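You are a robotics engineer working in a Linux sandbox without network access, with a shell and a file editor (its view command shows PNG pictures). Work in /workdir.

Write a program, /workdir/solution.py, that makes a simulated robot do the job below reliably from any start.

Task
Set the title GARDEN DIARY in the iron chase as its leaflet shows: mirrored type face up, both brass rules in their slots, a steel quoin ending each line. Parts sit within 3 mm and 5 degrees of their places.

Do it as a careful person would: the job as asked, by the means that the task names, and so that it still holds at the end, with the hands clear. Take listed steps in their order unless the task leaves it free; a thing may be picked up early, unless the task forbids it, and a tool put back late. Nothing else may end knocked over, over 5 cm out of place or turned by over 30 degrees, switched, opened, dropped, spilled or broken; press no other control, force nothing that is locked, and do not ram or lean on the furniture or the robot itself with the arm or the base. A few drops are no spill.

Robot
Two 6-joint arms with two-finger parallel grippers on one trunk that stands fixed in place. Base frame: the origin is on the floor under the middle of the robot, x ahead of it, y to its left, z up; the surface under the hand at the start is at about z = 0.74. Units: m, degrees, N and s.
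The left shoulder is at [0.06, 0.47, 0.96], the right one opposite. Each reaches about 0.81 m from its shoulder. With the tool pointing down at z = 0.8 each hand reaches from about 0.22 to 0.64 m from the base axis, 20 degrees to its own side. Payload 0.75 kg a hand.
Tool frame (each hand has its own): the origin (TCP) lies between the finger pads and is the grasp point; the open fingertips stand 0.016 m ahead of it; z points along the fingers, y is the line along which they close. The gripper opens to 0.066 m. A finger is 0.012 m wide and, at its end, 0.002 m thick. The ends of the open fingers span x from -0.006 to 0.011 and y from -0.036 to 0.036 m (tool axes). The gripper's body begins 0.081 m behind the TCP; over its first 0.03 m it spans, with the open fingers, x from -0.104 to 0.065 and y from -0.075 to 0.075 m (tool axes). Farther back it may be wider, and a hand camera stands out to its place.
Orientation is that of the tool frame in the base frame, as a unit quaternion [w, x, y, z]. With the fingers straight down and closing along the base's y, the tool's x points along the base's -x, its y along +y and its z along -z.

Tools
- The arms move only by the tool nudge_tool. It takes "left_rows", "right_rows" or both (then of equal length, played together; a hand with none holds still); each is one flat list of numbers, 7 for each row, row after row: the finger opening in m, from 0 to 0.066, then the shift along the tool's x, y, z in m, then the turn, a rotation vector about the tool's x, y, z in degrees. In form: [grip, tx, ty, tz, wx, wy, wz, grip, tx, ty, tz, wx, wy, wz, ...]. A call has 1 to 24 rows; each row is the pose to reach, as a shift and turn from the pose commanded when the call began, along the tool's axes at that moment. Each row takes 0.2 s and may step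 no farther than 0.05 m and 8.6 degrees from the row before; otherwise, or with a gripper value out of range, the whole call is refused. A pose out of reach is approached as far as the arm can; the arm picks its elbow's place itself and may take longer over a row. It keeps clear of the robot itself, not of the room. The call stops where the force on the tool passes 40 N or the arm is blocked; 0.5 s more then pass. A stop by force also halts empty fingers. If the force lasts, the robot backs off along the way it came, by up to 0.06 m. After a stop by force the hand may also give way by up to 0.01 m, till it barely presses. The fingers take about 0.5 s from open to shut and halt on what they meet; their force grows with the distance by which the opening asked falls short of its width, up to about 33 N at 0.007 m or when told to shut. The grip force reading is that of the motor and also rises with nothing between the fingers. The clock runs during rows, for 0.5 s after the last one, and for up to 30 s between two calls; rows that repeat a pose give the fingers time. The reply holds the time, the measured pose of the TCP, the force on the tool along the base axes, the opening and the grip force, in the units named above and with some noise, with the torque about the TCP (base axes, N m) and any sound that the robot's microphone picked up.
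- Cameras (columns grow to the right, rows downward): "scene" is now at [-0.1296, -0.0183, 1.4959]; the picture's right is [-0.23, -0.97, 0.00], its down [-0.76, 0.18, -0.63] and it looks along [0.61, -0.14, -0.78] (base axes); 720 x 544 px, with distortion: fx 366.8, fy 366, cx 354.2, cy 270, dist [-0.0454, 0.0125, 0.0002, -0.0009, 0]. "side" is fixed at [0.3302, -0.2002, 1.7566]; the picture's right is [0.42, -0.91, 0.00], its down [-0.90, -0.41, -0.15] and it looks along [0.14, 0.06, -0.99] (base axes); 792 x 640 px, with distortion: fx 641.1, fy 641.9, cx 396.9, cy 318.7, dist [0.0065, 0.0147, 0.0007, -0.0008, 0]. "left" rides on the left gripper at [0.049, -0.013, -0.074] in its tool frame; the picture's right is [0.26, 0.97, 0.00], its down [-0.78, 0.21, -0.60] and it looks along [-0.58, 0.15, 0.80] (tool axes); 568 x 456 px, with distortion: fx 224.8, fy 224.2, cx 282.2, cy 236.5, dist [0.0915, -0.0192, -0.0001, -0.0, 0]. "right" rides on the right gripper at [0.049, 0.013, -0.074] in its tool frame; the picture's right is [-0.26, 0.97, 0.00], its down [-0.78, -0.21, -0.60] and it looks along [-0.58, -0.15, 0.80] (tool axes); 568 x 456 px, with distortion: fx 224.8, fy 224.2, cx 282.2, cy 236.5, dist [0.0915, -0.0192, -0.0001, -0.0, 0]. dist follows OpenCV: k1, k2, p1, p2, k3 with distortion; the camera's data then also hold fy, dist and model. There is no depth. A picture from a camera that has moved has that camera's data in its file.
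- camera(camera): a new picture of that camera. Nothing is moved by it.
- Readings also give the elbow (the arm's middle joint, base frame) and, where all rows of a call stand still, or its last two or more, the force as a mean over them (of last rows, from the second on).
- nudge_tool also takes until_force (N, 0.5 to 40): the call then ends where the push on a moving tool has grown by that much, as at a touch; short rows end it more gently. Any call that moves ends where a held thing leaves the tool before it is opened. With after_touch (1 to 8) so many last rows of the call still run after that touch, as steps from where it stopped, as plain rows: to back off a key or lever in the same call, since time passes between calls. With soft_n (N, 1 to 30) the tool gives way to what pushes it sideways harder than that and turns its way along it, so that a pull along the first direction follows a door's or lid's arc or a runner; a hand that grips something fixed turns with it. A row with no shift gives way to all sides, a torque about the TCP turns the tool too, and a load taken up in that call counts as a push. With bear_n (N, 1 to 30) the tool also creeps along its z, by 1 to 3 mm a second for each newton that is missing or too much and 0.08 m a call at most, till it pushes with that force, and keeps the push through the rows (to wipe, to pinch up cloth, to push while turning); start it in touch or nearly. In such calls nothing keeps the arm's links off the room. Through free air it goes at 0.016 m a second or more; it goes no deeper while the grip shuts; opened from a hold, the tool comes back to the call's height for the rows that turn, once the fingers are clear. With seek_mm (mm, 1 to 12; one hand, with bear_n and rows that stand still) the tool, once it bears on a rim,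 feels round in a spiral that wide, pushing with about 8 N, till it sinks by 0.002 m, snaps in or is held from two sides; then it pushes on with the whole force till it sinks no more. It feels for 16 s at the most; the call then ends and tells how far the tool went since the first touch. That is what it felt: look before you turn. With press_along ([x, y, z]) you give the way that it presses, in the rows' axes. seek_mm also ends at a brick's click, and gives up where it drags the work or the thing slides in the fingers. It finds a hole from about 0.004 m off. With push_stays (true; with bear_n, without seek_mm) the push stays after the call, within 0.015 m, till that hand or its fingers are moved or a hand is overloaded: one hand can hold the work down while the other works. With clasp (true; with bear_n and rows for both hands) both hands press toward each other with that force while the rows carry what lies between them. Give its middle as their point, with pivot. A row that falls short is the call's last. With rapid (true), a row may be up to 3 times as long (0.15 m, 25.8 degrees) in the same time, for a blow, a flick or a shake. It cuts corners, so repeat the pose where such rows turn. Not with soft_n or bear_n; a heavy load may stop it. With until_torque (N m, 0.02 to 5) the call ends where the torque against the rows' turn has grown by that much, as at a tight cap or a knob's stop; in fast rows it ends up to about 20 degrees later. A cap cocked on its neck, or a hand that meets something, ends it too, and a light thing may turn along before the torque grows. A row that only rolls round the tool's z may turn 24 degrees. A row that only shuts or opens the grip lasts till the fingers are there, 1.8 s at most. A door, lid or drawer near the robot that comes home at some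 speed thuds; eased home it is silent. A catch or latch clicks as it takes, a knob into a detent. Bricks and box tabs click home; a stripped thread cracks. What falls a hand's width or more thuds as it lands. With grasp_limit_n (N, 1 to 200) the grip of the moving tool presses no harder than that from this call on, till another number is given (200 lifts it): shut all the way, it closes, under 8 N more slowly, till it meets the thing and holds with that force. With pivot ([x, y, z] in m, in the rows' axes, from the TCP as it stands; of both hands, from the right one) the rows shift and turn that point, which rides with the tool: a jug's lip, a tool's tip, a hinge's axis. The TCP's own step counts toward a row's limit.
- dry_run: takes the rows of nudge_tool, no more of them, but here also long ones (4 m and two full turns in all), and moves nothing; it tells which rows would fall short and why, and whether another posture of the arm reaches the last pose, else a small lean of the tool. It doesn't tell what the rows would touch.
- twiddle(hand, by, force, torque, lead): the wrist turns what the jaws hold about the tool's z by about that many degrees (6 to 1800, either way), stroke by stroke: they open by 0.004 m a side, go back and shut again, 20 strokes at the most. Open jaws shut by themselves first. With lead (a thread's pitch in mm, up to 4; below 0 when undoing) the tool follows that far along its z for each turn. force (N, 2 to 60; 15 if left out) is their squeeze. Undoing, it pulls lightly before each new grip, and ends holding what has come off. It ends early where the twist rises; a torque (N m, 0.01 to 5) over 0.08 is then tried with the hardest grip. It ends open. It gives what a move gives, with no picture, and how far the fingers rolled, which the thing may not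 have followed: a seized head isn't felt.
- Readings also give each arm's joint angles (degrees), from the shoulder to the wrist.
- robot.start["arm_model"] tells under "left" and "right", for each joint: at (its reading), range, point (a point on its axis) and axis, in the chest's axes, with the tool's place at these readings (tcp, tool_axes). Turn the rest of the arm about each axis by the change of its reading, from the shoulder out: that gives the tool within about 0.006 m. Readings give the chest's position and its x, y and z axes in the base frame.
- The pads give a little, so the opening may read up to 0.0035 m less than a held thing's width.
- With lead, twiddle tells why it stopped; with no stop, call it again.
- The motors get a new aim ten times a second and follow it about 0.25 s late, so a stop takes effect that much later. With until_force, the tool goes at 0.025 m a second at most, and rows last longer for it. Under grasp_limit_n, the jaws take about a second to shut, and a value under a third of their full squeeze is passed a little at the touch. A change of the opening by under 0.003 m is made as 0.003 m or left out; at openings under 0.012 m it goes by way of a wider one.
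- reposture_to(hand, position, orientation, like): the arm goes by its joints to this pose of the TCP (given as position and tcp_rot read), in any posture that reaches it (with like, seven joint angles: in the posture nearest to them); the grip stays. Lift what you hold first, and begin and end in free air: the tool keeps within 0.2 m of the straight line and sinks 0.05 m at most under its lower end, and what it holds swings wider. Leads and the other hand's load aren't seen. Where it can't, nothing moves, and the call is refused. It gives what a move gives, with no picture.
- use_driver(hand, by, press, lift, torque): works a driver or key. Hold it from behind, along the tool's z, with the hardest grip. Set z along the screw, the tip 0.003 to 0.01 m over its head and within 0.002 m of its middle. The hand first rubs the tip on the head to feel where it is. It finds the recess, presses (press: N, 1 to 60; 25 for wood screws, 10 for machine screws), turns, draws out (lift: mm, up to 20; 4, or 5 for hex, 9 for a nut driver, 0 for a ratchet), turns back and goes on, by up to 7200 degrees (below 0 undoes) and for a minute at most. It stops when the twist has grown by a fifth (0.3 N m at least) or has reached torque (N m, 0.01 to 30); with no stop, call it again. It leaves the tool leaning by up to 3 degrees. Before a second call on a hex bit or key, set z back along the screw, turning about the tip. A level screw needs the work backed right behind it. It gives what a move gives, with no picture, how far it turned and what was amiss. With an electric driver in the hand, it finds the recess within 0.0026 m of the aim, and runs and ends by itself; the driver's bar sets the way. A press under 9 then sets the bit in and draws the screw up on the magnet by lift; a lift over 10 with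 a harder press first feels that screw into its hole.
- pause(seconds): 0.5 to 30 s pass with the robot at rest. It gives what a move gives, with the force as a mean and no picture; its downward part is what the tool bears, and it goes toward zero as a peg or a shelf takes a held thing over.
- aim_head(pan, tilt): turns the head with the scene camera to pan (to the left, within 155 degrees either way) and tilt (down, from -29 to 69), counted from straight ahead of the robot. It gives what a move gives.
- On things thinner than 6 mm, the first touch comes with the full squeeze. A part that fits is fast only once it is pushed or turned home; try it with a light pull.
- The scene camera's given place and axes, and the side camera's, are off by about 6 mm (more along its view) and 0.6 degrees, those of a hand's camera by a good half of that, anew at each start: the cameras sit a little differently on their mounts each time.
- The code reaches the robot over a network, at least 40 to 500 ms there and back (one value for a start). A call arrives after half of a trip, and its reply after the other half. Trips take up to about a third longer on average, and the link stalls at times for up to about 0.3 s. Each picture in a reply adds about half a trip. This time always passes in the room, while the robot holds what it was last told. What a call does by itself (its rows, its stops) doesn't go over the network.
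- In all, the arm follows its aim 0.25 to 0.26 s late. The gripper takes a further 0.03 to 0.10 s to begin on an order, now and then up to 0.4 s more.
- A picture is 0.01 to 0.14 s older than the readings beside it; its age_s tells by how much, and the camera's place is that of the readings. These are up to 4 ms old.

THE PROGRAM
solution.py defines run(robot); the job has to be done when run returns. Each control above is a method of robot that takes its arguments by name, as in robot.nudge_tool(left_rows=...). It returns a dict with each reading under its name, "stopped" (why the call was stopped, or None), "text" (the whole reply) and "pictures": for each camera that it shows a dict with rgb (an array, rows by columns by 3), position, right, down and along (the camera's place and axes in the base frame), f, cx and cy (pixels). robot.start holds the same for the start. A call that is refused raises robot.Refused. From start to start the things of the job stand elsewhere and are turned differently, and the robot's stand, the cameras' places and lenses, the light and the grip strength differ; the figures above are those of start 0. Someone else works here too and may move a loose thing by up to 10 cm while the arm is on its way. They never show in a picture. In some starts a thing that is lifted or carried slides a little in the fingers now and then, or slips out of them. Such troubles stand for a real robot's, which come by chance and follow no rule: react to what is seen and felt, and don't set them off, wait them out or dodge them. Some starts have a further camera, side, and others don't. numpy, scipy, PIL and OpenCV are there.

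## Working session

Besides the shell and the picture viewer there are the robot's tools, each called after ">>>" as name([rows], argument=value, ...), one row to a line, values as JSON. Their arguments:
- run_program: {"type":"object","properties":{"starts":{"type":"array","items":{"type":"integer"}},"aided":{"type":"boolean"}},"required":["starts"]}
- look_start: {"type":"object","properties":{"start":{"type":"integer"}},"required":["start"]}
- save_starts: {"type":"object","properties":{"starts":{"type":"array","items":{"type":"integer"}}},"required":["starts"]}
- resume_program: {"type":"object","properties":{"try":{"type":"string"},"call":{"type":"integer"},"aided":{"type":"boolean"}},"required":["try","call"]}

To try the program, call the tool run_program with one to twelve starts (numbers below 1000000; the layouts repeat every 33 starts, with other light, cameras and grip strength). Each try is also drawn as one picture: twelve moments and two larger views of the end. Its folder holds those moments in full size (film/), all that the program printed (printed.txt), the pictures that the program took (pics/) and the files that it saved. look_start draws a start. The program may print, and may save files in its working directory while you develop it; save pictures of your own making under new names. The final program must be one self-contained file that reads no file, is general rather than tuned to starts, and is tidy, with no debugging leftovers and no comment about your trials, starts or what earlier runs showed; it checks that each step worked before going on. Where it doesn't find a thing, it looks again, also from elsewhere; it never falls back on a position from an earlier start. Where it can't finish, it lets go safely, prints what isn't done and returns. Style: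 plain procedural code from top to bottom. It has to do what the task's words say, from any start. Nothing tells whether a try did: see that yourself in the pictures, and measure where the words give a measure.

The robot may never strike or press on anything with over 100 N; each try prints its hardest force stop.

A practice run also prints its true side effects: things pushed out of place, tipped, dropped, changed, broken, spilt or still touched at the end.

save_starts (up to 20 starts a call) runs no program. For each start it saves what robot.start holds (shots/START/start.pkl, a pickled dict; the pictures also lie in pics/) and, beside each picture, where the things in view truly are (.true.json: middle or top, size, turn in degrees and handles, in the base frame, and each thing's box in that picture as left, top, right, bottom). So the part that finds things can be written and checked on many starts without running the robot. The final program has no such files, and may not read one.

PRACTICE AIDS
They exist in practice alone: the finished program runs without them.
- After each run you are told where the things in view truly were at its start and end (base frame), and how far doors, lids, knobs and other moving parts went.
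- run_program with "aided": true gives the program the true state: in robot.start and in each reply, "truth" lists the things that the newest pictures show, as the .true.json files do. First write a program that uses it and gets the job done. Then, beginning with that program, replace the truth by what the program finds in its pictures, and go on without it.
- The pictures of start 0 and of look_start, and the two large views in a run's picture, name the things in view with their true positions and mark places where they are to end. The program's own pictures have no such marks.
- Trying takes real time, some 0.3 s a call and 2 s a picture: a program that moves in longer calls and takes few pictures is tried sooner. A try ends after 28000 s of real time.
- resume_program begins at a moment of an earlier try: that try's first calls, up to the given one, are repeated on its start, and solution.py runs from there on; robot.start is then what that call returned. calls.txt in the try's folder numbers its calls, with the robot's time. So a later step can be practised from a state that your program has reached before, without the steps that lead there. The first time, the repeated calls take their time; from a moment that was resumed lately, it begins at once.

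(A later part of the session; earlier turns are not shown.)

```bash
cd /workdir && cat src/50_survey.py src/60_handling.py
```

```text
# ---------------------------------------------------------------- what lies where

class Trouble(Exception):
    """The job cannot go on."""


def within(T, half, points, margin=0.0):
    """Which points lie over a rectangle of the given half sizes at the pose T."""
    local = (np.asarray(points)[..., :2] - T[:2, 3]) @ T[:2, :2]
    return (np.abs(local) < np.asarray(half)[:2] + margin).all(-1)


def ground_at(point):
    """Height and colour of what a loose part stands on."""
    if any(within(tray, np.array(TRAY) / 2, point) for tray in WORLD["trays"].values()):
        return TABLE + TRAY_FLOOR, TRAY_COLOUR
    return TABLE, TABLE_COLOUR


def chase_in(view):
    """The empty chase in the head's picture, turned so that its lighter strip lies along the second line, or None."""
    for _, _, x, y, yaw in scan(view, ["chase"], np.arange(0.25, 0.8, 0.005), np.arange(-0.55, 0.35, 0.005), TABLE + FRAME, 0.5)[:1]:
        fit = fit_model(view, inverse(view["T"]) @ flat(x, y, TABLE, yaw), chase_model(),
                        (0.01, 0.01, 0.002, 0.005, 0.005, 0.1), (4, 2), spacing=0.005)
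        strips = grid(np.linspace(-0.07, 0.07, 29), np.array([1, -1]) * (CHANNEL[1] + SLOT[0]) / 2, STRIP)
        first, second = np.median(brightness(sample(view["image"], project(view, apply(fit["T"], strips)))), axis=1)
        if fit["share"] > 0.6 and 0.04 < abs(first - second) < 0.5:
            T = view["T"] @ fit["T"]
            return flat(*T[:2, 3], TABLE, yaw_of(T) + 180 * (first > second))
    return None


def find_chase_and_trays():
    for pan, tilt in ((-12, 50), (-25, 55), (5, 55), (-12, 40), (-12, 62)):
        WORLD["robot"].aim_head(pan=pan, tilt=tilt)
        view = look("scene")
        table, shown = overhead(view, np.arange(0.25, 0.6, 0.005), np.arange(-0.5, 0.3, 0.005), TABLE)
        wood = greyness(cv2.blur(view["image"], (3, 3))) < 1.45 * np.percentile(greyness(table[shown]), 30)
        trays = scan(dict(view, open=wood.astype(np.uint8)), ["tray"], np.arange(0.15, 0.9, 0.008),
                     np.arange(-0.8, 0.5, 0.008), TABLE + 0.008, 0.45)[:2]
        WORLD["chase"] = chase_in(view)
        if WORLD["chase"] is not None and len(trays) == 2:
            for hand, (_, _, x, y, yaw) in zip(HANDS, sorted(trays, key=lambda tray: tray[3])):
                T = view["T"] @ fit_model(view, inverse(view["T"]) @ flat(x, y, TABLE, yaw), tray_model(),
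                                          (0.01, 0.01, 0.0005, 0.002, 0.002, 0.1), (6, 3), spacing=0.005)["T"]
                WORLD["trays"][hand] = flat(*T[:2, 3], TABLE, yaw_of(T))
            return
    raise Trouble("the chase and the two trays were not found")


def fit_part(view, kind, T, rough=False):
    """Measures an upright part near the pose T. The leeway is wide while the arm is not calibrated."""
    leeway = (0.01, 0.01, 0.008, 0.07, 0.07, 0.2) if rough else (0.01, 0.01, 0.002, 0.008, 0.008, 0.2)
    reaches = (14, 8, 3, 2) if kind == "rule" else (6, 3, 2)
    fit = fit_model(view, inverse(view["T"]) @ T, part_model(kind), leeway, reaches, ground=ground_at(T[:3, 3])[1])
    least = {"rule": 0.6, "quoin": 0.82}.get(kind, 0.8) - 0.12 * (fit["T"][2, 3] < 0.16)
    fit["sure"] = fit["share"] > least and fit["count"] > (45 if kind == "quoin" else 70)
    fit["merit"] = fit["count"] * fit["share"] ** 4
    return fit


def parts_in(view, kinds=tuple(SIZE), rough=False, near=None):
    """The upright loose parts in a hand's picture, or only those near a pose, as (kind, fit)."""
    xs, ys = (np.arange(-0.24, 0.24, 0.002) + middle for middle in view["T"][:2, 3])
    if near is not None:
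        xs, ys = (np.arange(-0.11, 0.11, 0.002) + middle for middle in near[:2, 3])
    spots = []
    for match in scan(view, kinds, xs, ys, TABLE + 0.024, 0.6):
        wanted = near is None or apart(near, shift(*match[2:4])) < (0.04 if match[1] == "rule" else 0.02)
        if wanted and not within(WORLD["chase"], OUTER, match[2:4], -0.005):
            spot = next((s for s in spots if np.hypot(*np.subtract(s[0][2:4], match[2:4])) < 0.012), None)
            spots.append([match]) if spot is None else spot.append(match)
    found = []
    for spot in spots:
        fits = [(kind, fit_part(view, kind, flat(x, y, ground_at((x, y))[0], yaw), rough)) for _, kind, x, y, yaw in spot[:4]]
        found += sorted((f for f in fits if f[1]["sure"]), key=lambda f: f[1]["merit"])[-1:]
    found.sort(key=lambda f: -f[1]["count"])
    return [f for i, f in enumerate(found)
            if all(np.linalg.norm(f[1]["T"][:3, 3] - other[1]["T"][:3, 3]) > 0.015 for other in found[:i])]


def upright(T):
    return flat(*T[:2, 3], ground_at(T[:3, 3])[0], yaw_of(T))


def forget(part):
    WORLD["loose"] = [other for other in WORLD["loose"] if other is not part]


def note_part(kind, T, merit=np.inf):
    """Enters a part in the list of loose ones, unless something else has been seen better in that place."""
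    rivals = [p for p in WORLD["loose"] if apart(p["T"], T) < (0.06 if p["kind"] == kind == "rule" else 0.014)]
    if any(rival["merit"] > merit for rival in rivals):
        return None
    for rival in rivals:
        forget(rival)
    if kind in EITHER_WAY and abs(wrap(yaw_of(T) - next((yaw_of(rival["T"]) for rival in rivals), -90))) > 90:
        T = T @ spin("z", 180)
    WORLD["loose"].append(dict(kind=kind, T=T, merit=min(merit, 1000)))
    return WORLD["loose"][-1]


def note_parts_in(view):
    for kind, fit in parts_in(view):
        note_part(kind, upright(view["T"] @ fit["T"]), fit["merit"])


def viewpoint(hand, point, yaw, lean=0.0, distance=0.2):
    """A reachable pose from which the hand's camera sees a point clear of the fingers, or None."""
    bearing = from_shoulder(hand, point)[1]
    sight = ARMS[hand]["mount"] @ shift(0, -0.55 * distance, 0.835 * distance)
    for more in (0, 10, 20, 30, 40):
        rotation = (spin("z", bearing) @ spin("y", -lean - more) @ spin("z", yaw - bearing) @ DOWN)[:3, :3]
        T = pose(rotation, np.asarray(point) - rotation @ sight[:3, 3])
        T[2, 3] = max(T[2, 3], 0.82 + 0.001 * abs(lean + more))
        if T[0, 3] < 0.62 and reachable(hand, T, 2):
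            return T
    return None


def survey(hand):
    """Looks at the hand's tray from several sides, calibrates the arm on the letters there and lists the parts."""
    tray = WORLD["trays"][hand][:3, 3] + [0, 0, 0.025]
    bearing = from_shoulder(hand, tray)[1]
    views, sightings = [], []
    for attempt in range(3):
        stations = ((-0.05, 0.04, -100, 0, 0.19), (-0.03, -0.05, -70, 15, 0.21), (-0.09, 0.0, -20, -10, 0.17),
                    (0.03, 0.0, 0, 25, 0.23), (-0.03, 0.0, 30, 0, 0.24), (-0.03, 0.06, 75, 18, 0.19), (-0.05, -0.04, 110, 0, 0.19))
        for x, y, yaw, lean, distance in stations:
            T = viewpoint(hand, tray + [x + 0.04 * attempt, y, 0], bearing + yaw + 15 * attempt, lean, distance)
            if T is not None and travel(hand, T, OPEN):
                views.append(look(hand))
        if not views or not measure_mount(views):
            continue
        sightings = [(view, fit, kind, TABLE + TRAY_FLOOR) for view in map(aligned, views)
                     for kind, fit in parts_in(view, rough=True)
                     if len(kind) == 1 and within(WORLD["trays"][hand], np.array(TRAY) / 2, (view["T"] @ fit["T"])[:3, 3], 0.02)]
        if len(sightings) >= 12 and calibrate(hand, sightings) < 0.0012:
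            for view in views:
                note_parts_in(aligned(view))
            return
    raise Trouble(f"the {hand} arm could not be calibrated")
# ---------------------------------------------------------------- taking parts up and putting them down

def grip(kind, quarters=0, lean=0.0):
    """The tool's pose in the frame of a part that it holds: so many quarter turns round it, the camera's side leant down."""
    back = 0.7 * max(0.0, 0.0095 - SIZE[kind][0] / 2) * (quarters % 2 == 0)
    return shift(-back, 0, GRIP_HEIGHT) @ spin("z", 90 * quarters) @ DOWN @ spin("y", -lean) @ shift(*-PINCH)


def width_held(kind, hold):
    return np.abs(hold[:2, 1]) @ SIZE[kind][:2]


def outline(half, spacing=0.006):
    """Points round a rectangle of the given half sizes."""
    corners = np.array([[1, 1, 0], [-1, 1, 0], [-1, -1, 0], [1, -1, 0]]) * [*half[:2], 0]
    return np.vstack([np.linspace(a, b, int(np.linalg.norm(b - a) / spacing) + 2) for a, b in zip(corners, np.roll(corners, 1, 0))])


def clearance(points, T, half):
    """The least distance of points from a rectangle, seen from above; negative if one lies inside."""
    beyond = np.abs((points[:, :2] - T[:2, 3]) @ T[:2, :2]) - np.asarray(half)[:2]
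    return np.min(np.linalg.norm(np.maximum(beyond, 0), axis=1) + np.minimum(beyond.max(1), 0), initial=1.0)


def footprints(but=None):
    """The loose parts as rectangles."""
    return [(part["T"], np.array(SIZE[part["kind"]]) / 2) for part in WORLD["loose"] if part is not but]


def finger_room(T, opening, part):
    """How far the open fingers at the pose T stay from other parts and from the chase."""
    edges = np.vstack([np.linspace(FINGER_END[a], FINGER_END[b], 6) for a, b in ((1, 0), (3, 4), (1, 3))])
    points = apply(T, np.vstack([finger_points(edges, side, opening) for side in (-1, 1)]))
    points = points[points[:, 2] < TABLE + 0.034]
    return min(clearance(points, *rectangle) for rectangle in footprints(part) + [(WORLD["chase"], OUTER)])


def grasps(hand, part, plain=False):
    """The ways in which a hand can take a part, the easiest first, as (grip, pose of the tool, opening).

    A plain grasp is the one in which parts are set. Others come in leant or askew, and the jaws turn the part straight."""
    kind = part["kind"]
    ways = [(abs(lean) + 2.5 * abs(skew) + 8 * (quarters % 2), quarters, lean, skew)
            for quarters in ((0, 2) if kind == "rule" else range(4))
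            for lean in (0, 10, -10, 20, -20, 30, -30, 40) for skew in ((0,) if kind == "rule" else (0, 12, -12, 24, -24))]
    for _, quarters, lean, skew in [(0, 0, 0, 0)] if plain else sorted(ways):
        hold = grip(kind, quarters, lean)
        T = part["T"] @ spin("z", skew) @ hold
        if reachable(hand, T, 1) and reachable(hand, lifted(T), 1):
            span = width_held(kind, spin("z", skew) @ hold)
            for opening in (span + 0.018, span + 0.011):
                if finger_room(T, opening, part) > 0.003:
                    yield hold, T, opening
                    break


def pick(hand, part, grasp):
    """Takes a part after a last look at it. Returns the grip as it truly is, or None if the hand stays empty."""
    kind, (hold, T, opening) = part["kind"], grasp
    from_part = inverse(part["T"]) @ T
    if not travel(hand, shift(z=HOVER * (2 if kind == "rule" else 1)) @ T, opening):
        return None
    view = look(hand)
    seen = [(other, view["T"] @ fit["T"]) for other, fit in parts_in(view, near=part["T"])]
    if not seen:
        forget(part)
        note_parts_in(view)
        return None
    fresh = note_part(*seen[0])
    if apart(fresh["T"], part["T"]) > 0.014 or fresh["kind"] != kind or abs(wrap(yaw_of(fresh["T"]) - yaw_of(part["T"]))) > 10:
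        forget(part)
        return None
    T = fresh["T"] @ from_part
    if not (move(hand, shift(z=0.024) @ T) and settle(hand, T, 0.002)):
        return None
    truly = inverse(T @ inverse(hold)) @ tool_pose(hand)
    move(hand, opening=0)
    if not holds(hand, kind, hold):
        move(hand, opening=opening)
        return None
    forget(fresh)
    return centred(truly, hold)


def centred(truly, hold):
    """A grip once the jaws have shut: they leave the part its errors along and round the line between them only."""
    miss = twist(inverse(hold) @ truly)
    return hold @ untwist(miss * [1, 0, 1, 0, 1, 0])


def holds(hand, kind, hold):
    return -0.0045 < ARMS[hand]["gap"] - width_held(kind, hold) < 0.002


def free_spot(hand, kind, hold):
    """A pose on the bare table where a hand can put a part down and the right hand can take it plainly, or None."""
    half = np.array(SIZE[kind][:2]) / 2 + (0, 0.016)
    things = footprints() + [(WORLD["chase"], OUTER)] + [(tray, np.array(TRAY) / 2) for tray in WORLD["trays"].values()]
    spots = []
    for x in np.arange(0.26, 0.42, 0.015):
        for y in np.arange(-0.36, 0.09, 0.015):
            for yaw in range(-180, 180, 30):
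                T = flat(x, y, TABLE, yaw)
                reaches = [from_shoulder(h, apply(T @ g, (0, 0, -0.2)))[0] for h, g in ((hand, hold), ("right", grip(kind)))]
                if max(reaches) < 0.58:
                    points = apply(T, outline(half, 0.015))
                    room = min(points[:, 0].min() - TABLE_EDGE, *(clearance(points, *thing) for thing in things))
                    spots.append((max(*reaches, 0.5) - 3 * min(room, 0.025) + 1e-5 * abs(yaw), room, x, y, yaw))
    for _, room, x, y, yaw in sorted(spots):
        T = flat(x, y, TABLE, yaw)
        if room > 0.006 and reachable(hand, T @ hold, 2) and reachable("right", T @ grip(kind), 4):
            return T
    return None


def put_down(hand, kind, hold):
    """Stands a held part on a free spot of the table and lets go of it there. Returns whether it did."""
    spot = free_spot(hand, kind, hold)
    if spot is None:
        raise Trouble("there is no free spot on the table")
    T = spot @ hold
    if not (travel(hand, shift(z=0.03) @ T) and holds(hand, kind, hold) and move(hand, shift(z=-0.004) @ T, stride=0.008)):
        return False
    note_part(kind, upright(tool_pose(hand) @ inverse(hold)))
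    move(hand, opening=width_held(kind, hold) + 0.016)
    move(hand, lifted(tool_pose(hand)), stride=0.02)
    return True
```

```bash
cd /workdir && cat src/70_chase.py src/80_setting.py src/90_run.py build.sh dev/tail.py dev/embed.py dev/logs.py dev/load.py dev/pics.py dev/tr.py
```

```text
# ---------------------------------------------------------------- the chase

def places():
    """The parts in the leaflet's order, as (kind, pose in the chase, free length before the line's end)."""
    letters, quoins = [], []
    for line, y in zip(LINES, np.array([1, -1]) * np.mean(CHANNEL)):
        x = INNER[0]
        for kind in line[:-1]:
            x -= 0.00018 + WIDTHS[kind]
            letters.append((kind, shift(x + WIDTHS[kind] / 2, y, BED)))
        quoins.append(("quoin", shift((x - INNER[0]) / 2, y, BED)))
    return letters + [("rule", shift(0, side * np.mean(SLOT), BED)) for side in (1, -1)] + quoins


def measure_chase(view, held=()):
    """Measures the chase in a hand's picture, near where it was last seen. Returns whether it is there."""
    last = WORLD["chase"]
    guess = flat(*last[:3, 3], yaw_of(last))
    around = [box for i in WORLD["set"] for box in placed(part_model(places()[i][0]), places()[i][1])]
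    fit = fit_model(view, inverse(view["T"]) @ guess, chase_model(), (0.006, 0.006, 0.002, 0.008, 0.008, 0.06), (10, 5, 2),
                    around + placed(held, inverse(guess)), spacing=0.003)
    if fit["share"] < 0.55 or fit["count"] < 80:
        return False
    WORLD["chase"] = view["T"] @ fit["T"]
    return True


def find_chase():
    """Looks for the chase with the right hand's camera, from farther off each time."""
    for distance, aside in ((0.22, 0), (0.27, 40), (0.3, -40), (0.34, 80), (0.34, -80)):
        last = WORLD["chase"]
        T = viewpoint("right", last[:3, 3], from_shoulder("right", last[:3, 3])[1] + aside, 0, distance)
        if T is None or not travel("right", T):
            continue
        view = look("right")
        xs, ys = (np.arange(-0.26, 0.26, 0.005) + middle for middle in last[:2, 3])
        for _, _, x, y, yaw in scan(view, ["chase"], xs, ys, TABLE + FRAME, 0.3)[:3]:
            WORLD["chase"] = flat(x, y, TABLE, yaw_of(last) + wrap(yaw - yaw_of(last), 180))
            if measure_chase(view) and measure_chase(view):
                return
        WORLD["chase"] = last
    raise Trouble("the chase was not found")


def workable(chase, spare):
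    """Whether the right hand reaches every place of the chase at this pose."""
    return all(reachable("right", chase @ places()[i][1] @ grip(places()[i][0]), spare) for i in (0, 6, 13, 14, 15, 16))


def working_place():
    """The nearest pose to which the chase slides freely and where it is well in the right hand's reach, or None."""
    chase = WORLD["chase"]
    things = footprints() + [(tray, np.array(TRAY) / 2) for tray in WORLD["trays"].values()]
    rim, choices = apply(chase, outline(OUTER, 0.012)), []
    for x in np.arange(0.33, 0.52, 0.01):
        for y in np.arange(-0.26, -0.04, 0.01):
            way = np.array([x, y, chase[2, 3]]) - chase[:3, 3]
            swept = np.vstack([rim + share * way for share in np.linspace(0.15, 1, 8)])
            room = min(swept[:, 0].min() - TABLE_EDGE, *(clearance(swept, *thing) for thing in things))
            reach = from_shoulder("right", (x, y))[0]
            choices.append((np.linalg.norm(way) + 2 * max(reach - 0.47, 0) + 8 * max(0.012 - room, 0), *way))
    moved = (shift(*way) @ chase for _, *way in sorted(choices))
    return next((T for T in moved if workable(T, 3)), None)


def handles(way):
    """Reachable poses for pinching a strip of the chase and drawing it that way, as (pose of the tool, strip's width)."""
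    chase, choices = WORLD["chase"], []
    outer = (CHANNEL[1] + SLOT[0]) / 2
    for y, width in ((0, 2 * CHANNEL[0]), (outer, SLOT[0] - CHANNEL[1]), (-outer, SLOT[0] - CHANNEL[1])):
        for x in np.arange(-0.06, 0.061, 0.015):
            point = apply(chase, (x, y, STRIP - 0.0055))
            arm = point - chase[:3, 3]
            askew = abs(np.cross(arm, way)[2]) / np.linalg.norm(way) + max(0, -arm @ way / np.linalg.norm(way))
            choices += [(askew + 0.002 * lean + 0.02 * (y != 0), *point, width, lean) for lean in (0, 8, 16, 24)]
    for _, x, y, z, width, lean in sorted(choices):
        bearing = from_shoulder("right", (x, y))[1]
        for yaw in sorted(yaw_of(chase) + np.array([0, 180]), key=lambda yaw: abs(wrap(yaw - bearing))):
            T = flat(x, y, z, bearing) @ spin("y", -lean) @ spin("z", yaw - bearing) @ DOWN @ shift(*-PINCH)
            if all(reachable("right", U, 1) for U in (T, lifted(T), shift(*way) @ T)):
                yield T, width


def draw_chase_near():
    """Slides the chase over the table till the right hand reaches all of it."""
    for _ in range(6):
        find_chase()
        if workable(WORLD["chase"], 2):
            return
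        goal = working_place()
        if goal is None:
            break
        way = goal[:3, 3] - WORLD["chase"][:3, 3]
        T, width = next(handles(way), (None, 0))
        if T is None:
            break
        from_chase = inverse(WORLD["chase"]) @ T
        if not (travel("right", shift(z=0.03) @ T, width + 0.008) and measure_chase(look("right"))):
            continue
        T = WORLD["chase"] @ from_chase
        if settle("right", shift(z=0.01) @ T, 0.0012) and move("right", T, stride=0.004):
            move("right", opening=width - 0.004)
            lead = np.zeros(2)
            for share in [*np.linspace(0, 1, int(np.linalg.norm(way) / 0.035) + 2)[1:], 1]:
                wanted = shift(*share * way) @ T
                if not move("right", shift(*lead) @ wanted, stride=0.01, dwell=1):
                    break
                lead = np.clip(lead + 0.8 * (wanted - tool_pose("right"))[:2, 3], -0.04, 0.04)
            here = tool_pose("right")
            WORLD["chase"] = shift(*(here - T)[:2, 3]) @ WORLD["chase"]
            move("right", here)
            move("right", opening=width + 0.006)
    raise Trouble("the chase could not be drawn into reach")
# ---------------------------------------------------------------- setting a part in the chase

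def measure_held(view, kind, hold):
    """The grip as the right hand's picture shows it; a part may have slid in the fingers."""
    seen = inverse(hold @ ARMS["right"]["mount"])
    for leeway, reaches in (((0.001, 0.0003, 0.001, 0.01, 0.015, 0.005), (5, 3, 2)), ((0.005, 0.0003, 0.005, 0.01, 0.15, 0.005), (16, 10, 5, 2))):
        fit = fit_model(view, seen, part_model(kind), leeway, reaches, ground=FURNITURE[0], spacing=0.001)
        if fit["share"] > 0.6 and fit["count"] > 30:
            return inverse(ARMS["right"]["mount"] @ fit["T"])
    return hold


def way_in(kind, place):
    """Poses of a part on its way into its place: tilted, one edge dips in, finds the wall, and the rest follows.

    A step gives that edge's distance from the end and from the wall, its height over the strips (mm), roll and pitch."""
    if kind == "rule":
        steps = ((2.5, 2.5, 3, 10, 1.5), (2.5, 2.5, -3, 10, 1.5), (-3, -3.5, -4, 10, 1.5), (-2, -3.5, -5, 10, 0),
                 (-1, -3, -8, 3, 0), (0, 0, -12, 0, 0))
    else:
        back = -0.3 if kind == "quoin" else 2.5
        steps = ((2.5, 1.8, 4, 7, 0), (back, 1.8, 2, 7, 0), (back, 1.8, -3.5, 7, 0), (back, -3.5, -5, 7, 0),
                 (back, -2.5, -7.5, 3, 0), (0, 0, -8, 0, 0), (0, 0, -13, 0, 0))
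    seat = WORLD["chase"] @ place
    side = np.sign(apply(inverse(seat), ARMS["right"]["points"][0])[1])
    corner = np.array(SIZE[kind]) * (0.5, 0.5 * side, 0)
    return [seat @ shift(*corner + (-end / 1000, -side * wall / 1000, STRIP - BED + height / 1000))
            @ spin("x", -side * roll) @ spin("y", pitch) @ shift(*-corner) for end, wall, height, roll, pitch in steps]


def insert(index, hold):
    """Sets the part that the right hand holds and lets go of it. Returns whether it went home."""
    kind, place = places()[index]
    for _ in range(4):
        above = shift(z=0.018) @ way_in(kind, place)[0] @ hold
        if not (travel("right", above) and holds("right", kind, hold)):
            return False
        view = look("right")
        hold = measure_held(view, kind, hold)
        if not measure_chase(view, placed(part_model(kind), tool_pose("right") @ inverse(hold))):
            draw_chase_near()
            continue
        first, *rest = (T @ hold for T in way_in(kind, place))
        if not settle("right", first, 0.0012):
            continue
        move("right", *rest, stride=0.002, dwell=1)
        reached = inverse(WORLD["chase"] @ place) @ tool_pose("right") @ inverse(hold)
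        if reached[2, 3] < 0.002 and holds("right", kind, hold):
            move("right", opening=SIZE[kind][1] + 0.009)
            move("right", shift(z=0.04) @ WORLD["chase"] @ place @ hold, stride=0.01)
            return True
    return False
# ---------------------------------------------------------------- the job

def fetch(kind):
    """Brings a part of this kind into the right hand, in the plain grip. Returns that grip."""
    for _ in range(8):
        parts = sorted((p for p in WORLD["loose"] if p["kind"] == kind), key=lambda p: from_shoulder("right", p["T"][:3, 3])[0])
        ways = ((hand, plain, part, grasp) for hand, plain in (("right", True), ("right", False), ("left", False))
                for part in parts for grasp in grasps(hand, part, plain) if hand == "left" or part["T"][1, 3] < 0.02)
        hand, plain, part, grasp = next(ways, (None,) * 4)
        if hand is None:
            raise Trouble(f"no {kind} was found")
        if hand == "left":
            park("right", ASIDE)
        hold = pick(hand, part, grasp)
        if hold is not None and plain:
            return hold
        if hold is not None:
            put_down(hand, kind, hold)
        if hand == "left":
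            park("left", ASIDE)
    raise Trouble(f"no {kind} could be taken")


def run(robot):
    WORLD.update(robot=robot, trays={}, loose=[], set=[])
    for hand in HANDS:
        set_up_arm(robot.start, hand)
    for hand in HANDS:
        park(hand)
    find_chase_and_trays()
    survey("left")
    park("left", ASIDE)
    survey("right")
    draw_chase_near()
    for index, (kind, _) in enumerate(places()):
        if not insert(index, fetch(kind)):
            raise Trouble(f"{kind} did not go in")
        WORLD["set"].append(index)
    park("right")
#!/bin/bash
# build.sh            -> final program ; build.sh dev [experiment.py] -> with logging
cd /workdir
python - "$@" <<'P'
import glob,sys
s='\n\n'.join(open(f).read() for f in sorted(glob.glob('src/*.py')))
if len(sys.argv)>1:
    s+=open('dev/tail.py').read()
    if len(sys.argv)>2: s+='\n'+open(sys.argv[2]).read()
    s+='\nrun = _wrap(run)\n'
open('solution.py','w').write(s);compile(s,'s','exec')
P


# ---- dev logging (not part of the final program)
import pickle as _pk, time as _tm, traceback as _tb, builtins as _bi, copy as _cp
np.set_printoptions(precision=2, suppress=True, linewidth=200)
LOG = []
def _state():
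    return dict(arms=_cp.deepcopy(ARMS), world=_cp.deepcopy({k: v for k, v in WORLD.items() if k != 'robot'}))
class _Rec:
    def __init__(s, r): s.r = r; s.start = r.start; s.Refused = r.Refused; s.n = globals().get('_N0', 0)
    def __getattr__(s, k):
        def f(**kw):
            t = _tm.time(); rep = getattr(s.r, k)(**kw); s.n += 1
            LOG.append(dict(k='call', n=s.n, name=k, kw=kw, dt=_tm.time() - t, text=rep.get('text', '')[-1500:], r={a: b for a, b in rep.items() if a not in ('pictures', 'text')}))
            if rep.get('stopped'): print('STOPPED', s.n, rep['stopped'][:110])
            return rep
        return f
_look, _move = look, move
def look(camera):
    v = _look(camera)
    LOG.append(dict(k='view', n=WORLD['robot'].n, v={a: b for a, b in v.items() if a not in ('image', 'open', 'rgb')}, png=cv2.imencode('.png', v['rgb'])[1], **_state()))
    return v
def move(hand, *t, **kw):
    q0 = ARMS[hand]['q'].copy(); ok = _move(hand, *t, **kw); a = ARMS[hand]
    LOG.append(dict(k='move', n=WORLD['robot'].n, h=hand, q0=q0, q=a['q'].copy(), qa=backward(a, a['aim'], a['q']), goal=posture(hand, t[-1]) if t else q0, T=tool_pose(hand), targets=t, kw=kw, gap=a['gap'], ok=ok))
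    return ok
def _slim(x):
    if isinstance(x, dict): return 'view' if 'rgb' in x else {k: _slim(v) for k, v in x.items()}
    if isinstance(x, (list, tuple)): return [_slim(v) for v in x]
    return x
def _spy(name, state=False):
    fn = globals()[name]
    def f(*a, **kw):
        LOG.append(dict(k='in', name=name, n=WORLD['robot'].n, a=_slim(a), **(_state() if state else {})))
        r = fn(*a, **kw)
        LOG.append(dict(k='out', name=name, n=WORLD['robot'].n, a=_slim(a), r=_slim(r), chase=WORLD.get('chase'), cpu=_tm.process_time()))
        return r
    globals()[name] = f
for _n in 'pick put_down insert fetch survey draw_chase_near search set_part inspect stand_up'.split():
    if _n in globals(): _spy(_n, True)
for _n in 'measure_held measure_chase settle calibrate find_chase check_seat'.split():
    if _n in globals(): _spy(_n)
_fit = fit_model
def fit_model(view, guess, model, *a, **kw):
    r = _fit(view, guess, model, *a, **kw)
    LOG.append(dict(k='fit', n=WORLD['robot'].n, what='chase' if len(model) > 5 else model[-1]['relief'] or '%.0fx%.0f' % tuple(model[0]['half'][:2] * 2000), guess=guess, T=r['T'], share=r['share'], count=r['count']))
    return r
def _wrap(fn):
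    def run(robot):
        t0 = _tm.time(); c0 = _tm.process_time(); rec = _Rec(robot)
        try: fn(rec)
        except Exception: print(_tb.format_exc()[-900:])
        finally:
            print('calls', rec.n, 'pics', sum(e['k'] == 'view' for e in LOG), 'real', round(_tm.time() - t0), 'cpu', round(_tm.process_time() - c0))
            _pk.dump(dict(log=LOG, end=_state()), open('log.pkl', 'wb'))
    return run
# usage: embed.py RUN [index|end] -> prints python code that restores ARMS/WORLD state
import sys,pickle,base64,zlib;sys.path.insert(0,'/workdir/dev');from logs import *
L=getlog(sys.argv[1]);w=sys.argv[2] if len(sys.argv)>2 else 'end'
if w=='end': st=L['end']
else: st=[e for e in L['log'] if 'arms' in e and e['n']<=int(w)][-1]
print("_ST=_pk.loads(__import__('zlib').decompress(__import__('base64').b64decode(%r)))"%base64.b64encode(zlib.compress(pickle.dumps(dict(arms=st['arms'],world=st['world'])))))
import pickle,cv2,numpy as np,copy,json,glob
def getlog(run):
    p=glob.glob('/workdir/runs/%s*/log.pkl'%run)[0]
    return pickle.load(open(p,'rb'))
def restore(G,e):
    G['ARMS'].clear();G['ARMS'].update(copy.deepcopy(e['arms']));G['WORLD'].clear();G['WORLD'].update(copy.deepcopy(e['world']))
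def view_of(G,e,re=True):
    rgb=cv2.imdecode(e['png'],1);v=dict(e['v'],rgb=rgb,image=rgb.astype(np.float32))
    if v['camera']=='scene' or v['camera']=='side': return dict(v,open=np.ones(rgb.shape[:2],np.uint8))
    return G['aligned'](v)
def truth(s):
    out={}
    for f in glob.glob('/workdir/shots/%d/pics/*.true.json'%(s%33)):
        for t in json.load(open(f))['things']: out[json.dumps(t.get('name'))+str(t.get('centre'))]=t
    return list(out.values())
import glob,pickle,os,sys,time
def load(G,upto='99'):
    for f in sorted(glob.glob('/workdir/src/*.py')):
        if os.path.basename(f)[:2]<=upto: exec(compile(open(f).read(),f,'exec'),G)
    G['np'].set_printoptions(precision=2,suppress=True,linewidth=200)
# pics.py RUN n1,n2,... [scale] [cols] : sheet of logged views (by call number)
import sys;sys.path.insert(0,'/workdir/dev');from logs import *
L=getlog(sys.argv[1]);ns=[int(x) for x in sys.argv[2].split(',')];f=float(sys.argv[3]) if len(sys.argv)>3 else 1;cols=int(sys.argv[4]) if len(sys.argv)>4 else min(3,len(ns))
V={e['n']:e for e in L['log'] if e['k']=='view'};ims=[]
for n in ns:
    im=cv2.resize(cv2.imdecode(V[n]['png'],1)[:,:,::-1],(int(568*f),int(456*f)),interpolation=cv2.INTER_CUBIC);cv2.putText(im,str(n),(5,20),0,.6,(0,255,0),2);ims.append(im)
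while len(ims)%cols: ims.append(ims[0]*0)
cv2.imwrite('/workdir/tmp/a.png',np.vstack([np.hstack(ims[k:k+cols]) for k in range(0,len(ims),cols)]))
# tr.py RUN [from call] [to call] [m] : trace of a run
import sys;sys.path.insert(0,'/workdir/dev');from load import *;load(globals(),'99');from logs import *
np.set_printoptions(precision=1)
L=getlog(sys.argv[1]);a=int(sys.argv[2]) if len(sys.argv)>2 else 0;b=int(sys.argv[3]) if len(sys.argv)>3 else 9999;opt=sys.argv[4] if len(sys.argv)>4 else ''
def tw(T): return twist(T)*np.repeat([1000,180/np.pi],3)
def P(T): return '(%.1f,%.1f,%.1f|%.1f ln%.1f)'%(*T[:3,3]*1000,yaw_of(T),lean_of(T))
def sh(x):
    if isinstance(x,np.ndarray) and x.shape==(4,4): return P(x)
    if isinstance(x,dict): return x.get('kind','')+(P(x['T']) if 'kind' in x else '.')
    if isinstance(x,list): return '['+' '.join(sh(v) for v in x[:3])+']'
    return '%.4g'%x if isinstance(x,float) else str(x)
for e in L['log']:
    if not a<=e['n']<=b: continue
    k=e['k']
    if k=='view': print(e['n'],'VIEW',e['v']['camera'])
    if k=='fit' and 'f' in opt: print('    fit',e['what'],'%.2f'%e['share'],e['count'],tw(inverse(e['guess'])@e['T']))
    if k=='call' and e['r'].get('stopped'): print(e['n'],'STOP',e['r']['stopped'])
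    if k=='move' and 'm' in opt:
        t=e['targets'][-1] if e['targets'] else e['T']
        print(e['n'],'  mv',e['h'][0],len(e['targets']),(apply(t,PINCH)*1000).round().astype(int),'err',(apply(e['T'],PINCH)-apply(t,PINCH))*1000,np.degrees(twist(e['T']@inverse(t))[3:]),'gap %.1f'%(e['gap']*1000),*(['trim',np.degrees(e['trim'])] if 't' in opt else []))
    if k=='in' and 'arms' in e: print(e['n'],'>',e['name'],*[sh(x) for x in e['a'][:2]])
    if k=='out':
        if e['name']=='measure_held': print(e['n'],'< held',tw(e['a'][2]@inverse(e['r'])) if e['r'] is not None else None)
        elif e['name']=='measure_chase': print(e['n'],'< chase',e['r'],P(e['chase']))
        else: print(e['n'],'<',e['name'],sh(e['r']))
if 'l' in opt: print(' '.join(sh(p) for p in L['end']['world']['loose']))
```

View /workdir/start0/pics/000_scene.png

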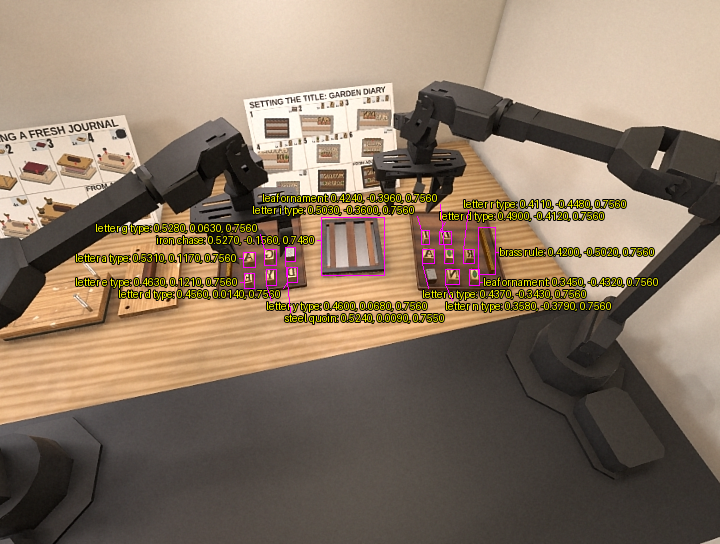

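```bash
cd /workdir && export OPENBLAS_NUM_THREADS=1 && ls runs runs/014* && python dev/tr.py 014 300 340 mf && python dev/pics.py 014 311,316,322 1 3
```

```text
runs:
002_start1
004_start9
005_start9
006_start9
007_start9
008_start30
008_start8
009_start9
010_start9
011_start9
012_start9
013_start9
014_start9

runs/014_start9:
calls.txt
film
film.png
log.pkl
pics
printed.txt
solution.py
300   mv r 7 [ 409 -139  780] err [0.  0.9 0.4] [-0.   0.   0.1] gap 30.8
300 < settle True
301   mv r 6 [ 409 -142  761] err [ 0.1 -0.9  1.7] [ 0.1 -0.2 -0.1] gap 30.8
302   mv r 0 [ 408 -142  760] err [0. 0. 0.] [0. 0. 0.] gap 40.9
303   mv r 1 [ 409 -142  804] err [-0.6  0.1 -1.5] [-0.2  0.1 -0.2] gap 40.9
303 < insert True
303 > fetch leaf
303 > pick right leaf(435.9,-400.4,744.0|-108.2 ln0.0)
304   mv r 5 [ 436 -400  792] err [ 0.3 -1.6 -0.4] [0.2 0.1 0. ] gap 50.0
305 VIEW right
    fit leaf 1.00 138 [-0.8  1.4  1.2  0.2  0.1  1.2]
    fit A 0.13 30 [-0.7  0.6 -1.1 -0.  -0.  -5.4]
    fit Y 0.13 25 [-1.4  1.5 -1.2  0.  -0.  -2.3]
306   mv r 1 [ 436 -399  782] err [0.3 1.3 0.3] [ 0.1 -0.3  0.1] gap 50.0
307   mv r 7 [ 436 -399  758] err [ 0.9  0.3 -0.1] [-0.1 -0.3 -0.5] gap 50.0
307 < settle True
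308   mv r 0 [ 437 -399  758] err [0. 0. 0.] [0. 0. 0.] gap 30.8
308 < pick (2.7,0.0,28.7|0.0 ln180.0)
308 < fetch (2.7,0.0,28.7|0.0 ln180.0)
308 > insert 12 (2.7,0.0,28.7|0.0 ln180.0)
309   mv r 5 [ 412 -121  796] err [-4.   3.2 -1.2] [-0.1 -0.2  0.6] gap 30.8
310 VIEW right
    fit leaf 0.62 83 [ 0.3  0.1 -0.3 -0.2  0.7  0. ]
310 < held [ 0.3  0.1 -0.3 -0.2  0.7  0. ]
    fit chase 0.62 295 [-0.6 -0.1  0.1  0.2  0.2  0. ]
310 < chase True (431.5,-176.8,743.7|-97.9 ln0.3)
311   mv r 7 [ 412 -120  779] err [-0.2 -1.8  0.4] [ 0.1  0.1 -0.1] gap 30.8
312   mv r 7 [ 412 -120  779] err [-0.3  0.5 -0.5] [ 0.   0.2 -0.1] gap 30.8
312 < settle True
313   mv r 6 [ 411 -122  760] err [-0.3 -1.2  1.9] [-0.1  0.1  0.3] gap 30.8
314   mv r 0 [ 411 -124  760] err [0. 0. 0.] [0. 0. 0.] gap 40.9
315   mv r 1 [ 411 -122  803] err [-0.2 -1.6 -0.6] [-0.3  0.4  0. ] gap 40.9
315 < insert True
315 > fetch rule
315 > pick right rule(426.6,-506.0,744.0|-17.3 ln0.0)
316   mv r 5 [ 427 -506  827] err [-0.6  0.5  0.8] [0.  0.3 0.1] gap 25.9
317 VIEW right
    fit 150x8 1.00 316 [ 1.5  0.6 -2.8  0.8  0.2  0.9]
318   mv r 1 [ 429 -508  778] err [ 0.5 -1.2 -0.7] [-0.2 -0.1 -0.4] gap 25.9
319   mv r 7 [ 429 -508  754] err [-0.   0.3 -0.2] [0.2 0.2 0. ] gap 25.9
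319 < settle True
320   mv r 0 [ 430 -508  754] err [0. 0. 0.] [0. 0. 0.] gap 7.3
320 < pick (3.9,0.0,28.6|0.0 ln179.8)
320 < fetch (3.9,0.0,28.6|0.0 ln179.8)
320 > insert 13 (3.9,0.0,28.6|0.0 ln179.8)
321   mv r 5 [ 493 -183  796] err [-2.8 -0.3 -4.1] [-0.6  0.2  0.3] gap 7.3
322 VIEW right
    fit 150x8 0.57 89 [-0.  -0.6 -0.1  0.9 -0.8  0.1]
    fit 150x8 0.57 88 [-0.  -0.5  0.7  0.8 -2.2  0.4]
322 < held [0. 0. 0. 0. 0. 0.]
    fit chase 0.65 71 [-0.   0.4 -0.   0.5  0.3 -0.2]
322 < chase False (431.5,-176.8,743.7|-97.9 ln0.3)
322 > draw_chase_near
324   mv r 5 [ 463 -169  872] err [ 1.1 -1.9 -1.2] [-0.1  0.3  0.2] gap 7.3
325 VIEW right
    fit chase 0.07 33 [-0.9 -0.6 -0.4  0.  -0.1  0.8]
325 < chase False (476.5,-191.8,740.0|-141.0 ln0.0)
326   mv r 5 [ 449 -153  921] err [ 0.9 -1.7 -1.8] [-0.3 -0.1 -0.1] gap 7.3
327 VIEW right
    fit chase 0.06 33 [-0.  -0.8  0.  -0.1 -0.1 -1.6]
327 < chase False (476.5,-166.8,740.0|-102.0 ln0.0)
    fit chase 0.17 95 [ 2.4 -4.  -1.9  0.1  0.2  3. ]
327 < chase False (381.5,-166.8,740.0|-102.0 ln0.0)
328   mv r 5 [ 456 -189  951] err [-0.2 -1.1  0.5] [ 0.   0.3 -0.2] gap 7.3
329 VIEW right
331   mv r 5 [ 431 -151  991] err [ 0.2  0.7 -2.2] [-0.5 -0.3  0.2] gap 7.3
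332 VIEW right
    fit chase 0.14 89 [ 1.7 -3.2  1.1  0.   0.1  1. ]
332 < chase False (331.5,-161.8,740.0|-99.0 ln0.0)
334   mv r 5 [ 441 -201  991] err [-0.3  1.5 -0.1] [ 0.4  0.  -0.4] gap 7.3
335 VIEW rightTraceback (most recent call last):
  File "/workdir/dev/pics.py", line 6, in <module>
    im=cv2.resize(cv2.imdecode(V[n]['png'],1)[:,:,::-1],(int(568*f),int(456*f)),interpolation=cv2.INTER_CUBIC);cv2.putText(im,str(n),(5,20),0,.6,(0,255,0),2);ims.append(im)
                               ~^^^
KeyError: 311
```

```bash
cd /workdir && export OPENBLAS_NUM_THREADS=1 && python dev/pics.py 014 310,317,322,325,327,329 1 3
```

```text
(no output)
```

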